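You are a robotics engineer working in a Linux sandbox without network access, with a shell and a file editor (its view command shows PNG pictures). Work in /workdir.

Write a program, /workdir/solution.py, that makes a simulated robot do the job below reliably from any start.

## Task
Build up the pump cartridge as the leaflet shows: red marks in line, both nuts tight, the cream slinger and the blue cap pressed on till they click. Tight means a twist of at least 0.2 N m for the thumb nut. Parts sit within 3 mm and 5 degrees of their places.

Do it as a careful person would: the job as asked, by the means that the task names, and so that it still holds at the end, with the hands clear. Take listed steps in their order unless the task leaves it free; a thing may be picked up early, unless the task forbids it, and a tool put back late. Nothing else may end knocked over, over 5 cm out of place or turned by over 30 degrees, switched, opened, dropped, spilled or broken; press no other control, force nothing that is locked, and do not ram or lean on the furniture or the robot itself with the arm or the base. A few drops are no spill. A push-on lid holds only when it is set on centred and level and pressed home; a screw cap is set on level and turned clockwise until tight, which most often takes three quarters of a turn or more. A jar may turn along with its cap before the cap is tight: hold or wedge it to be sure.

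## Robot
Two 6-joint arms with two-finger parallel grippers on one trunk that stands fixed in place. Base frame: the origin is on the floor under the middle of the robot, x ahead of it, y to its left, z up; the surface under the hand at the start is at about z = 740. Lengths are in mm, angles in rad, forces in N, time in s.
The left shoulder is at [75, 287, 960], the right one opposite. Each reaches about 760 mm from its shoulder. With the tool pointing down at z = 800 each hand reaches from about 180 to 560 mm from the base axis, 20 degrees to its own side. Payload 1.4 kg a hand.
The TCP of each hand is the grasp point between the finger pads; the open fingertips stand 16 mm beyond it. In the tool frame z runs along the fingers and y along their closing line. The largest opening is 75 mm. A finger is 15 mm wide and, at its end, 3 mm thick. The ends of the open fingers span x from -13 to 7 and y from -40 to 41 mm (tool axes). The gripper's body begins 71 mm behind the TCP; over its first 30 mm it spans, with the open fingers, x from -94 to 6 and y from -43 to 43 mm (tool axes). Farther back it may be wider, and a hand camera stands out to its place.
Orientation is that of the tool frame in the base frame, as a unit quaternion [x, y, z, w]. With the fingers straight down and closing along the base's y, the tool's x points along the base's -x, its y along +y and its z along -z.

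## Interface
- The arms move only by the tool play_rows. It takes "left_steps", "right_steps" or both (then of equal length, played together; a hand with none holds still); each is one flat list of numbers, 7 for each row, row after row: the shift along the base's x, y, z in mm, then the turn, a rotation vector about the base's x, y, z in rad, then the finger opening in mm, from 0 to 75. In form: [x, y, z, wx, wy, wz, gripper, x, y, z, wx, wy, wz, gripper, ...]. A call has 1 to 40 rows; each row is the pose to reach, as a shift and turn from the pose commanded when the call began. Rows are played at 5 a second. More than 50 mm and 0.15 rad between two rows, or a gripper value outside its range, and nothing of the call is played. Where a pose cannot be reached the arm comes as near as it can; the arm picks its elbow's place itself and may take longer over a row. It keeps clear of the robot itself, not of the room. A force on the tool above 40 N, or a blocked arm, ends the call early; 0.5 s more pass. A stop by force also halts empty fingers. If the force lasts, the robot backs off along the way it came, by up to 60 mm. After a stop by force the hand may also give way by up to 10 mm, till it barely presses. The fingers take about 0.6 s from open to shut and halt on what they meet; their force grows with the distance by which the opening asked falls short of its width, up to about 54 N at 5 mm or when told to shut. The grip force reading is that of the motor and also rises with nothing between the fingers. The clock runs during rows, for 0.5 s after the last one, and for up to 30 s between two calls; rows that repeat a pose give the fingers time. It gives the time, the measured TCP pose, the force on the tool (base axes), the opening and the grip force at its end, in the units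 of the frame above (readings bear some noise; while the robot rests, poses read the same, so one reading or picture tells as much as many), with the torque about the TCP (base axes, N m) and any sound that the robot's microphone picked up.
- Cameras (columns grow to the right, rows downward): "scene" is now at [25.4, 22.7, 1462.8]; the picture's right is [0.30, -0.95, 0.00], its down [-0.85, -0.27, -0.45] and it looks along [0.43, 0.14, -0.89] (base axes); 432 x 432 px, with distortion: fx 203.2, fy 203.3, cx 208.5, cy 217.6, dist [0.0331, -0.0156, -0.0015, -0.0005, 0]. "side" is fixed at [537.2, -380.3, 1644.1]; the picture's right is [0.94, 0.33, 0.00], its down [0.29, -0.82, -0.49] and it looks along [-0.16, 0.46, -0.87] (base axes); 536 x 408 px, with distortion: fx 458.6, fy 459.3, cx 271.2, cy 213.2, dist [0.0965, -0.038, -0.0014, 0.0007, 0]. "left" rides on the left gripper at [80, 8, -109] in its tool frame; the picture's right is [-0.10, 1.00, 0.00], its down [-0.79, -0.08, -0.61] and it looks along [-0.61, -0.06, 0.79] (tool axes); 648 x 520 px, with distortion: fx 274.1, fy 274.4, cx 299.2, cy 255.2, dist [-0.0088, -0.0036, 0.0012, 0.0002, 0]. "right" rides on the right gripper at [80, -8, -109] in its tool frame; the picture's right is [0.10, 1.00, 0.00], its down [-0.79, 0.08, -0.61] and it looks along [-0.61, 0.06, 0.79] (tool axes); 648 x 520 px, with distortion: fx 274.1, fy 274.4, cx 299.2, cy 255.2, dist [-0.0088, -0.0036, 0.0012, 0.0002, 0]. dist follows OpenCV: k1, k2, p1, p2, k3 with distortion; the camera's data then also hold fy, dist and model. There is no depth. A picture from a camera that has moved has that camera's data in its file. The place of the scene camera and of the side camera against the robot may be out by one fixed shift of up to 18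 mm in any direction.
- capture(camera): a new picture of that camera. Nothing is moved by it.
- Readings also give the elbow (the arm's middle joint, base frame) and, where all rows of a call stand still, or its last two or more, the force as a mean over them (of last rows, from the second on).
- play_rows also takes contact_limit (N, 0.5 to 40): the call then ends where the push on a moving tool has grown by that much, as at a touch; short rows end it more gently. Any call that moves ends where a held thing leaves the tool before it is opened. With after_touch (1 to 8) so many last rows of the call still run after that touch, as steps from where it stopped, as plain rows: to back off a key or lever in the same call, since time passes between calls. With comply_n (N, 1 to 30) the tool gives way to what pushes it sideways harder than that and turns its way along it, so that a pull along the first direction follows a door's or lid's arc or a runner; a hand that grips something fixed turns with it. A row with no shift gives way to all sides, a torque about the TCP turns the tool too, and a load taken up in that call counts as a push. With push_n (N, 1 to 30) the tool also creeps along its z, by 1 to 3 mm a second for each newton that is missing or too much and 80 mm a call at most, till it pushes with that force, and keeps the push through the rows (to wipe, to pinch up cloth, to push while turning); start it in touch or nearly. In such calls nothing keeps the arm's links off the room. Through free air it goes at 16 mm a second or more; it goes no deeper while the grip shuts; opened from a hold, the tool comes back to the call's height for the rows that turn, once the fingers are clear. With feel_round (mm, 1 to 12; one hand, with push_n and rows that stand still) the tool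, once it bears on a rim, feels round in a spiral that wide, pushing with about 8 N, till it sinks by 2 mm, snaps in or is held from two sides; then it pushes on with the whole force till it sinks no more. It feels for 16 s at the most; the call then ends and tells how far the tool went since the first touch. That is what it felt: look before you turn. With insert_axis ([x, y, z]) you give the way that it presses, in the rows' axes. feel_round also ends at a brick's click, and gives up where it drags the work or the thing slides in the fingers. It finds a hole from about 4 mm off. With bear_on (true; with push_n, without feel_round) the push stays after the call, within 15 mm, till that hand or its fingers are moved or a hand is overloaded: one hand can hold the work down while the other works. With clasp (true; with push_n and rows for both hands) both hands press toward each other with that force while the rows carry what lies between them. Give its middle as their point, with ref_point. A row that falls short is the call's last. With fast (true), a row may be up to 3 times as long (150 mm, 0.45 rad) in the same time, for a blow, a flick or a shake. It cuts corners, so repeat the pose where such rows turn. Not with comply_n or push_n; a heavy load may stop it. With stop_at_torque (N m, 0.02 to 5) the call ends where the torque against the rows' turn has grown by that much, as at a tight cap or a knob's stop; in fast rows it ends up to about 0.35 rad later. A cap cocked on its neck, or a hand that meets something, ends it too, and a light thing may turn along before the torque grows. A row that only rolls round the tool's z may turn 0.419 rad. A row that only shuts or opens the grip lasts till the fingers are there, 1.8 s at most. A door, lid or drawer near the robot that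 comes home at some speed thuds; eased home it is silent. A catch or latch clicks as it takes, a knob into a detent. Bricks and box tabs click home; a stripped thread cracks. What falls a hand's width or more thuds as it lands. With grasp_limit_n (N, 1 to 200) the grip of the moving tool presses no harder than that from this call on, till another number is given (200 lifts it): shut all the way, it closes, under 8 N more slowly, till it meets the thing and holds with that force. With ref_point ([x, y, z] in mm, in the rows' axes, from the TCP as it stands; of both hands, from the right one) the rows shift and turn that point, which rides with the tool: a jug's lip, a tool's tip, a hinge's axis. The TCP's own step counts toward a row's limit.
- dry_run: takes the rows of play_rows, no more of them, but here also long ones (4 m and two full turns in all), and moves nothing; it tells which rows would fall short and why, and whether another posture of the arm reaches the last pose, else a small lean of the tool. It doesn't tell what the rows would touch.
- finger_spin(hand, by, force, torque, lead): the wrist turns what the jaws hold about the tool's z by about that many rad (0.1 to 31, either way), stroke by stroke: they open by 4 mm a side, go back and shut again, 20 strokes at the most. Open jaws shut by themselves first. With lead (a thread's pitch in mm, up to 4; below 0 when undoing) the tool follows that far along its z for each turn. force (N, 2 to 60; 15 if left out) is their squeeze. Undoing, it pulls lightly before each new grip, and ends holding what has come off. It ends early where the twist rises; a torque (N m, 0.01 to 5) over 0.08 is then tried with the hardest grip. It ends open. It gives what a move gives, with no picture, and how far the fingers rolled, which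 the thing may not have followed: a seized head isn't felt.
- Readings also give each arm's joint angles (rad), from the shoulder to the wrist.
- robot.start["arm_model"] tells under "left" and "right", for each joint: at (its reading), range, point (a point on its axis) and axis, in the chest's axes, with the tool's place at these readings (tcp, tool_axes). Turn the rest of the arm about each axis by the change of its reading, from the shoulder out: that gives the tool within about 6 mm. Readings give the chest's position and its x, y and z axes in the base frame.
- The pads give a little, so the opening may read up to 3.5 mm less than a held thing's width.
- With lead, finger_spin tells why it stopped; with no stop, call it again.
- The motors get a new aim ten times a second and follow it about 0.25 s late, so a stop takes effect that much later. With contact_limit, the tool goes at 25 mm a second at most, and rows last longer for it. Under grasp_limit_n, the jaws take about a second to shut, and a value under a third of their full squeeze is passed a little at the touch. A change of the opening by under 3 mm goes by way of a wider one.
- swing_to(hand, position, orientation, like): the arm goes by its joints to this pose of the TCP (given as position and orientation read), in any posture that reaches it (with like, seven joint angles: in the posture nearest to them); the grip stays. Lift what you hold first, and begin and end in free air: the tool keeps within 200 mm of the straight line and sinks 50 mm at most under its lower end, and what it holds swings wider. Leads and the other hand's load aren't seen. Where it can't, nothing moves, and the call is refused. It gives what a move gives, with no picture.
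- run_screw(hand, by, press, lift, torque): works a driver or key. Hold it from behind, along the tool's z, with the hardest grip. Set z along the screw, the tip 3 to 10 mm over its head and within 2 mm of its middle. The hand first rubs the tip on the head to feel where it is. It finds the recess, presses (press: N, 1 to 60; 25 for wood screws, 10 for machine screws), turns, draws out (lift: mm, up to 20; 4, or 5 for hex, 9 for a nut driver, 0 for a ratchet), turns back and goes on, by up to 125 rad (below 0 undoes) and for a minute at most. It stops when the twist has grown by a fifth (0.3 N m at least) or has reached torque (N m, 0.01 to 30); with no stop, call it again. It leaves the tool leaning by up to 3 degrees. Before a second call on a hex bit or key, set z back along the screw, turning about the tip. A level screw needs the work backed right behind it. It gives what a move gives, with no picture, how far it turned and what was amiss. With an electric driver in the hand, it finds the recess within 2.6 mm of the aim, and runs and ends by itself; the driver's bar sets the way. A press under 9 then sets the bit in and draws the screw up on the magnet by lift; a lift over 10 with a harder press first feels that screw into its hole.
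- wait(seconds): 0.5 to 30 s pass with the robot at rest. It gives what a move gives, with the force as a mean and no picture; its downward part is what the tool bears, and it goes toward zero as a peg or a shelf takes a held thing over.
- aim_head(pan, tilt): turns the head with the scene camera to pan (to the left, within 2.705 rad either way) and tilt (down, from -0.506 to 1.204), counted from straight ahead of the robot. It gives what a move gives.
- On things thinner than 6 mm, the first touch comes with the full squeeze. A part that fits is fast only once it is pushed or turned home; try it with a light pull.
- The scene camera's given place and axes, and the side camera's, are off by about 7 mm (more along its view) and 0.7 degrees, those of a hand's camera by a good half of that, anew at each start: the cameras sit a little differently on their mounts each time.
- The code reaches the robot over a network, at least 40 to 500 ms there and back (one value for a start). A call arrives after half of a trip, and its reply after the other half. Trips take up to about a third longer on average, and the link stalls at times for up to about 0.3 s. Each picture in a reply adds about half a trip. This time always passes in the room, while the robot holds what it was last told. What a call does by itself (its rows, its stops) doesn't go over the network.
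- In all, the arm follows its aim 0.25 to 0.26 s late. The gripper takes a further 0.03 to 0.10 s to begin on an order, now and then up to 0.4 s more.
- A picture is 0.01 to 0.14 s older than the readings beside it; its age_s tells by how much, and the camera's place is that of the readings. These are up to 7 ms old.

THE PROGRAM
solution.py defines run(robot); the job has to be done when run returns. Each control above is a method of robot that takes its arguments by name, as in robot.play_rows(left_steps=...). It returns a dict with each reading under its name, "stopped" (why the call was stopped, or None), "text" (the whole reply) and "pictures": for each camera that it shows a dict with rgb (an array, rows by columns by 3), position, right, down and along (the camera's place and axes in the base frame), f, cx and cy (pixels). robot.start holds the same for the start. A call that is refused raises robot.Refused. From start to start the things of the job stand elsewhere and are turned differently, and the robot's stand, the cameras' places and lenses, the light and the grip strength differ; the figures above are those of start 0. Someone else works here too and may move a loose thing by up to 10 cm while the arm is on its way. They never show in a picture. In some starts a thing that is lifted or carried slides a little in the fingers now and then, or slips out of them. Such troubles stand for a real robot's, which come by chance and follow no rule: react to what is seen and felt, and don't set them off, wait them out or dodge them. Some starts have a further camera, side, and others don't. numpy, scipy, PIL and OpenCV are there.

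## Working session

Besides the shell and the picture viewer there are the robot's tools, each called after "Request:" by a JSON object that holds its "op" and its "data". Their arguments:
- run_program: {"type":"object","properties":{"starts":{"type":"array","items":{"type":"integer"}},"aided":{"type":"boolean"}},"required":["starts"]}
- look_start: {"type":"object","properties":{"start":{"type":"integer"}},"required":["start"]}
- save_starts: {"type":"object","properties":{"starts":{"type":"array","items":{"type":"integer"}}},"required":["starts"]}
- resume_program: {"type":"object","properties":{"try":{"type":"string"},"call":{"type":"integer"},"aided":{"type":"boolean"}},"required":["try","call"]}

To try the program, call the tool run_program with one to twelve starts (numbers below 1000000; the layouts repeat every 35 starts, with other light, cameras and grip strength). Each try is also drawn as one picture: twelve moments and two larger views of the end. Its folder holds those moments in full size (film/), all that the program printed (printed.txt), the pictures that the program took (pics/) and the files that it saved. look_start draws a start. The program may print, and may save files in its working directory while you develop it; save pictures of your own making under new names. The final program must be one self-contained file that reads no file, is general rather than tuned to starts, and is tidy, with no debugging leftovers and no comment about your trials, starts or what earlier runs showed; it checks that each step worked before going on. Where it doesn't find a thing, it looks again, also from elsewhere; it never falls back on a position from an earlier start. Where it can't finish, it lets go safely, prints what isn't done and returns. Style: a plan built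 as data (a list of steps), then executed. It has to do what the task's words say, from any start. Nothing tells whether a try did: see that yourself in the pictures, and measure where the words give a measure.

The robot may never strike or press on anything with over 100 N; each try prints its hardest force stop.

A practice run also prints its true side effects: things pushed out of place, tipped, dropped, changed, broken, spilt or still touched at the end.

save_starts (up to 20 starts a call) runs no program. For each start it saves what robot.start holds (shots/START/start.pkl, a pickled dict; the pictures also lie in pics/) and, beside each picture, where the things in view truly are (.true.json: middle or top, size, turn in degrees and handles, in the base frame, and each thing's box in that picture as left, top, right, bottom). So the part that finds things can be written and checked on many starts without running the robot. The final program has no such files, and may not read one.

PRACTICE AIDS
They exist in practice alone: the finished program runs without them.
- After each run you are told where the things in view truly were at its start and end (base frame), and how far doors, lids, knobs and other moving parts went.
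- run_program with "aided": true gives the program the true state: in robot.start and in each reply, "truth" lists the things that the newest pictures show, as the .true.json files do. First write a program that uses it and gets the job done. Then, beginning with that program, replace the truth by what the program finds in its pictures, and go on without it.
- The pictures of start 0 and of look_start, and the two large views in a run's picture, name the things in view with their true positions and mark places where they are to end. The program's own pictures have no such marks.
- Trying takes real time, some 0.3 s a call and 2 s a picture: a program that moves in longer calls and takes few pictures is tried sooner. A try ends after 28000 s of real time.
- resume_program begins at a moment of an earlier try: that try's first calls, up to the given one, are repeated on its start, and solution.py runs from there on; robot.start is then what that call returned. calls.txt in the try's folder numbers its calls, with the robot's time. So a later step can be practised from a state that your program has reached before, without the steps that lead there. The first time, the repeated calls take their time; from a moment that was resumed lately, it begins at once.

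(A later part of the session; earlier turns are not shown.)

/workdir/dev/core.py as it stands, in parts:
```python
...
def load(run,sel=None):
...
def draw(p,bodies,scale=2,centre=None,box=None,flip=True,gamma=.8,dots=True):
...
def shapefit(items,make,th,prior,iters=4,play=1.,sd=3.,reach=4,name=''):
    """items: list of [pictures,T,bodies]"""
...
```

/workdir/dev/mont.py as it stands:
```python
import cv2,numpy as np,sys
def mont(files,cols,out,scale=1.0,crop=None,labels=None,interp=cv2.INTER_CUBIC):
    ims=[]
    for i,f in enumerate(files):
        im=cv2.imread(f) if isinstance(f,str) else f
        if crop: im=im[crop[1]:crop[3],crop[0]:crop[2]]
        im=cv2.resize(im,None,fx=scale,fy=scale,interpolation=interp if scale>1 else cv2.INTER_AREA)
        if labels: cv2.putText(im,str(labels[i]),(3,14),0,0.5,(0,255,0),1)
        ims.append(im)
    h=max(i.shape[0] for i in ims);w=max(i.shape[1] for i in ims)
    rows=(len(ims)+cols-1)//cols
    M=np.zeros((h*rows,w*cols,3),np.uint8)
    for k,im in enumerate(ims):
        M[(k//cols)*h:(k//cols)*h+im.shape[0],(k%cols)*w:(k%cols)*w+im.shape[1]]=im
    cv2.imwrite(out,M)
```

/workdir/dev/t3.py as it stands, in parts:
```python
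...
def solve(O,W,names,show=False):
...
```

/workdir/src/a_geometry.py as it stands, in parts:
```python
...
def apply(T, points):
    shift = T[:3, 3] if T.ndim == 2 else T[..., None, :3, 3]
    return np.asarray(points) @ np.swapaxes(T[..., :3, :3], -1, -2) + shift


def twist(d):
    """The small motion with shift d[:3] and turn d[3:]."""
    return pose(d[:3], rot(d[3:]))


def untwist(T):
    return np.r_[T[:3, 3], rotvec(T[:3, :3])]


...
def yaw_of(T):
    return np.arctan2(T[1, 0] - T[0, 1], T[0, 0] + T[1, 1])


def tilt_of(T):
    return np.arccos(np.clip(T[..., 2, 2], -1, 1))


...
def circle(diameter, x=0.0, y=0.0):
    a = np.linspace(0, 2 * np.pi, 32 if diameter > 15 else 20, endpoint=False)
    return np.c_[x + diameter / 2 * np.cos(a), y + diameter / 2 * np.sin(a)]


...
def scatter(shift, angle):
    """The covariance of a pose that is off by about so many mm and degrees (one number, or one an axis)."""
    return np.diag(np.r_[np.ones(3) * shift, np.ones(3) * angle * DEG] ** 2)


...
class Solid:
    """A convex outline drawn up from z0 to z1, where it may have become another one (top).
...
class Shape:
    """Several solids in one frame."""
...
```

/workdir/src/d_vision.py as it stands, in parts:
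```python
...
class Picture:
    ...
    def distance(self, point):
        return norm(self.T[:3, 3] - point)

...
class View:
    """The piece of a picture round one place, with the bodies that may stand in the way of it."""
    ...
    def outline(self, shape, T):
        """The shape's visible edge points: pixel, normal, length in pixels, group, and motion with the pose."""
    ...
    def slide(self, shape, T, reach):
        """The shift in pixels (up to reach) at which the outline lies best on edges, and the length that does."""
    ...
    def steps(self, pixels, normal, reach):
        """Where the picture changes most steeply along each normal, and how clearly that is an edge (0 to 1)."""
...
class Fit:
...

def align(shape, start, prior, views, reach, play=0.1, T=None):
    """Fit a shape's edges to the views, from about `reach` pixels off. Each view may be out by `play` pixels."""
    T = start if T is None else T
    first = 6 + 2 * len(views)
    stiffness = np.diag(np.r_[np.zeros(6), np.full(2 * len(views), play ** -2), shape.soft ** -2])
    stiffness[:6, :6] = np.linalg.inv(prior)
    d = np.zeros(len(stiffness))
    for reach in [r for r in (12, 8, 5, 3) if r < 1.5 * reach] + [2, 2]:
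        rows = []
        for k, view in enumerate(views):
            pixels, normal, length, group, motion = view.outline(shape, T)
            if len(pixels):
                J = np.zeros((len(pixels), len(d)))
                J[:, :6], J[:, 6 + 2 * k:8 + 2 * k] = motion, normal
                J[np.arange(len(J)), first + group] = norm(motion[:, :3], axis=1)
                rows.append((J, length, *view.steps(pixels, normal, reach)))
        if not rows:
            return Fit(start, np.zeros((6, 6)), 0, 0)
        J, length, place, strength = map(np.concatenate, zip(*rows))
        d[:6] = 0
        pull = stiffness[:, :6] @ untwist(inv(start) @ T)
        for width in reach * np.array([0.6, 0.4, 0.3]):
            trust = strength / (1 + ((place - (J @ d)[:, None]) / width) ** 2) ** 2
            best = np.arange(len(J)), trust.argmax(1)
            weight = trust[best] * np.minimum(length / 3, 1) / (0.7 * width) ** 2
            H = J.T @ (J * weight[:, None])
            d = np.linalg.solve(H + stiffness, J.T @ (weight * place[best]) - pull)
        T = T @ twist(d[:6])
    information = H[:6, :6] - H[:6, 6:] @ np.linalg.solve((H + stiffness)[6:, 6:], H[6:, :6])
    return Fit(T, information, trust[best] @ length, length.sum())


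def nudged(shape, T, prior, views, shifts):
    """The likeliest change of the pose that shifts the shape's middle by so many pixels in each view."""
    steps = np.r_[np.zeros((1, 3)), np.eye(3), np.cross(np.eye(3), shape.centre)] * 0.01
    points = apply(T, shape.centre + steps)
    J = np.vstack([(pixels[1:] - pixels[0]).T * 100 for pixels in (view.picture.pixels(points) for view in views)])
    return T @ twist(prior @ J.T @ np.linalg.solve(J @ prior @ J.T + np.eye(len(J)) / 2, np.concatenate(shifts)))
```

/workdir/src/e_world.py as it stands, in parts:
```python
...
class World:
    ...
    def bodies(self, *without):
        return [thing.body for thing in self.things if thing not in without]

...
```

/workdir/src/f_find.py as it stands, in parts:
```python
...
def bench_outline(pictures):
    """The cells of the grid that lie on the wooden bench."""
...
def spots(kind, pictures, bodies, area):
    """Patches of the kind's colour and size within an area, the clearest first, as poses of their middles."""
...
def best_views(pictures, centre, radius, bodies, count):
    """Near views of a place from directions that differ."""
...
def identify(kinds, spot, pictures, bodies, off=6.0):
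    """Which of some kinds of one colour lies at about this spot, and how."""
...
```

View /workdir/v/a.png

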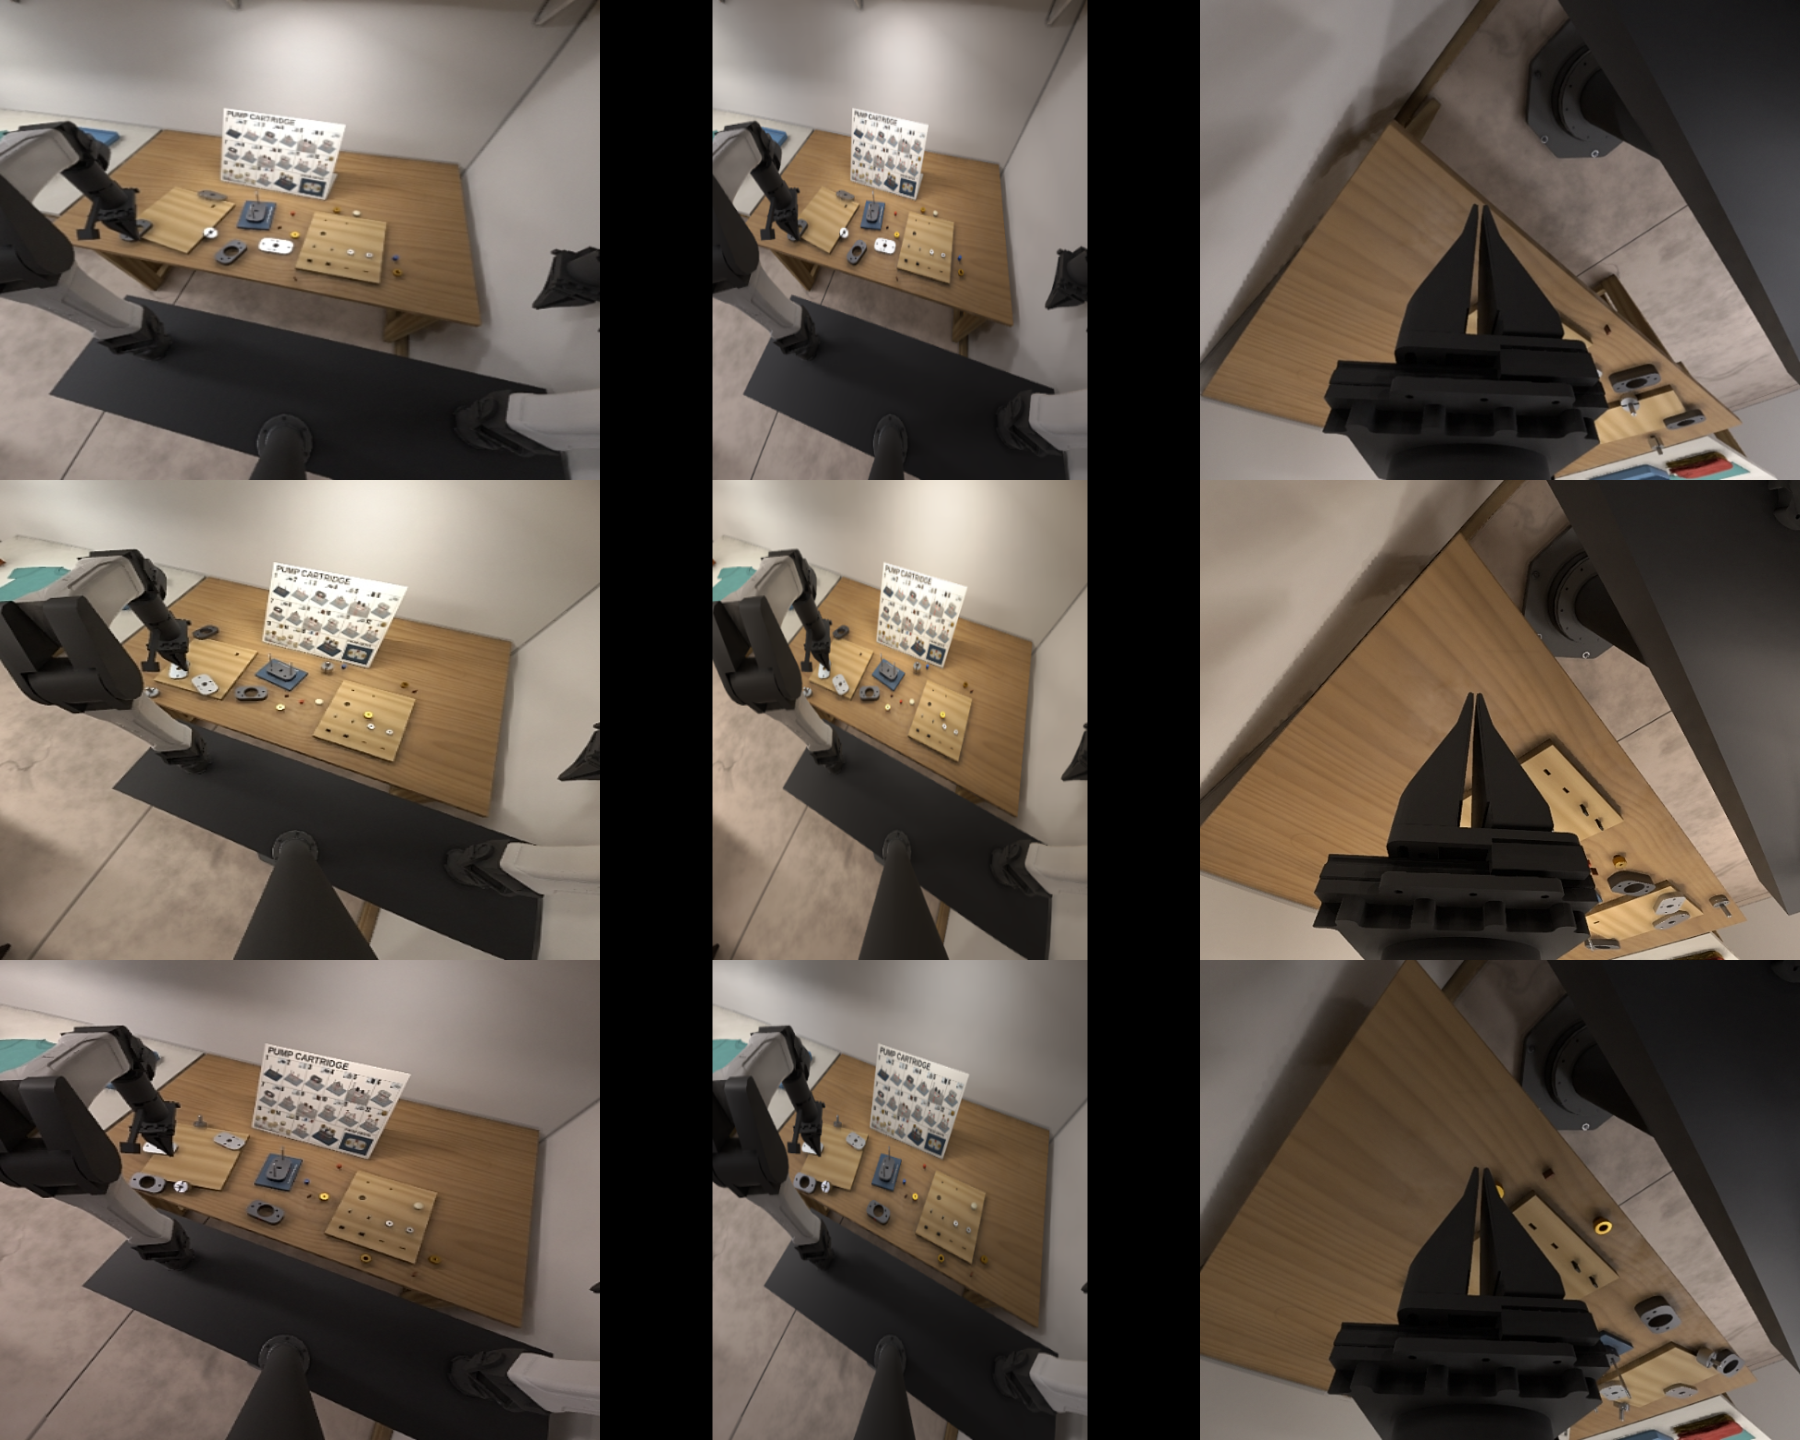

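```bash
cd /workdir; python - <<'E'
import re
p='src/d_vision.py';s=open(p).read()
old=s[s.index('def align('):s.index('def nudged(')]
new='''def align(shape, start, prior, views, reach, play=0.1, T=None):
    """Fit a shape's edges to the views, from about `reach` pixels off. Each view may be out by `play` pixels."""
    T = start if T is None else T
    first = 6 + 2 * len(views)
    stiffness = np.diag(np.r_[np.zeros(6), np.full(2 * len(views), play ** -2), shape.soft ** -2])
    stiffness[:6, :6] = np.linalg.inv(prior)
    d = np.zeros(len(stiffness))
    if play > 1:
        d[6:first] = np.concatenate([view.slide(shape, T, 3 * play)[0] for view in views])
    for reach in [r for r in (12, 8, 5, 3) if r < 1.5 * reach] + [2, 2]:
        rows = []
        for k, view in enumerate(views):
            pixels, normal, length, group, motion = view.outline(shape, T)
            if len(pixels):
                J, own = np.zeros((len(pixels), len(d))), slice(6 + 2 * k, 8 + 2 * k)
                J[:, :6], J[:, own] = motion, normal
                J[np.arange(len(J)), first + group] = norm(motion[:, :3], axis=1)
                place, strength = view.steps(pixels + d[own], normal, reach)
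                rows.append((J, length, place + (normal @ d[own])[:, None], strength))
        if not rows:
            return Fit(start, np.zeros((6, 6)), 0, 0)
        J, length, place, strength = map(np.concatenate, zip(*rows))
        d[:6] = 0
        pull = stiffness[:, :6] @ untwist(inv(start) @ T)
        for width in reach * np.array([0.6, 0.4, 0.3]):
            trust = strength / (1 + ((place - (J @ d)[:, None]) / width) ** 2) ** 2
            best = np.arange(len(J)), trust.argmax(1)
            weight = trust[best] * np.minimum(length / 3, 1) / (0.7 * width) ** 2
            H = J.T @ (J * weight[:, None])
            d = np.linalg.solve(H + stiffness, J.T @ (weight * place[best]) - pull)
        T = T @ twist(d[:6])
    information = H[:6, :6] - H[:6, 6:] @ np.linalg.solve((H + stiffness)[6:, 6:], H[6:, :6])
    return Fit(T, information, trust[best] @ length, length.sum())


'''
open(p,'w').write(s.replace(old,new))
E
cd dev; cat > t17.py <<'E'
from core import *
from itertools import islice
items=[];it2={k:[] for k in (BUSH,CAP,VALVE,SLINGER)}
for r in (113,115):
    w,P=pickle.load(open(f'sv{r}.pkl','rb'));area=bench_outline(P)
    tray=[t for t in w.things if t.kind.name=='parts tray'][0];c=apply(inv(tray.T),GRID[area>0]);print(tray.T[:3,3],yaw_of(tray.T)/DEG,c.min(0),c.max(0))
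    for s in islice(spots(NUT,P,[t.body for t in w.things if t.kind.name==BUSH.name],area),2):
        m,k,f=identify([NUT],s,P,w.bodies());print(m,f.quality,tilt_of(f.T)/DEG,f.T[:3,3])
        items.append([[v.picture for v in best_views(P,f.T[:3,3],20,[],5)],f.T,[]])
mk=lambda t:Shape(Solid(circle(t[0]),0,t[1],bores=[(t[4],0,0)],soft=.05),Solid(circle(t[2]),t[1],t[3],bores=[(t[5],0,0)],soft=.05))
th=shapefit(items,mk,[15,6,26,18,6.6,6.6],scatter(3,10),6,2.)
out=[]
for P,T,_ in items:
    print(T[:3,3],tilt_of(T)/DEG)
    for p in P:
        f=align(mk(th),T,scatter(2,.5),[View(p,T[:3,3],35)],4);c=f.T[:3,3]+f.T[:3,2]*9
        out.append(cv2.resize(draw(p,[(mk(th),f.T)],6,c,int(44*274/p.distance(c))),(240,240),interpolation=cv2.INTER_AREA))
mont(out,5,'/workdir/v/a.png')
E
python t17.py
```

```text
[ 387.81 -115.46  739.55] 3.949960957602081 [-237.93 -420.38    0.1 ] [633.46 953.48   1.34]
0.1380496759046104 0.2812866086734278 89.16262829380557 [232.93 -41.65 749.83]
0.22471884684519414 0.3572527992906735 93.92654296813372 [ 547.24 -214.95  751.25]
[ 480.32 -122.    739.65] 0.7847449261354055 [-214.97 -380.36    0.01] [490.24 957.01   1.19]
0.04257070633653559 0.5547729295023892 3.4634610469243636 [ 654.45 -109.6   740.22]
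0.07289954809556565 0.5907705704244983 91.2951078995719 [ 657.04 -185.99  752.9 ]
 [15.04  5.79 25.72 17.03  7.17  6.57] sd [0.21 0.12 0.13 0.14 0.47 0.34] q 0.43 0.32 4
[234.19 -41.86 749.89] 91.12276171903038
[ 547.51 -214.87  750.46] 91.12916100121514
[ 655.13 -109.59  740.32] 3.254084649583863
[ 657.61 -186.27  751.56] 91.38264932537388
```

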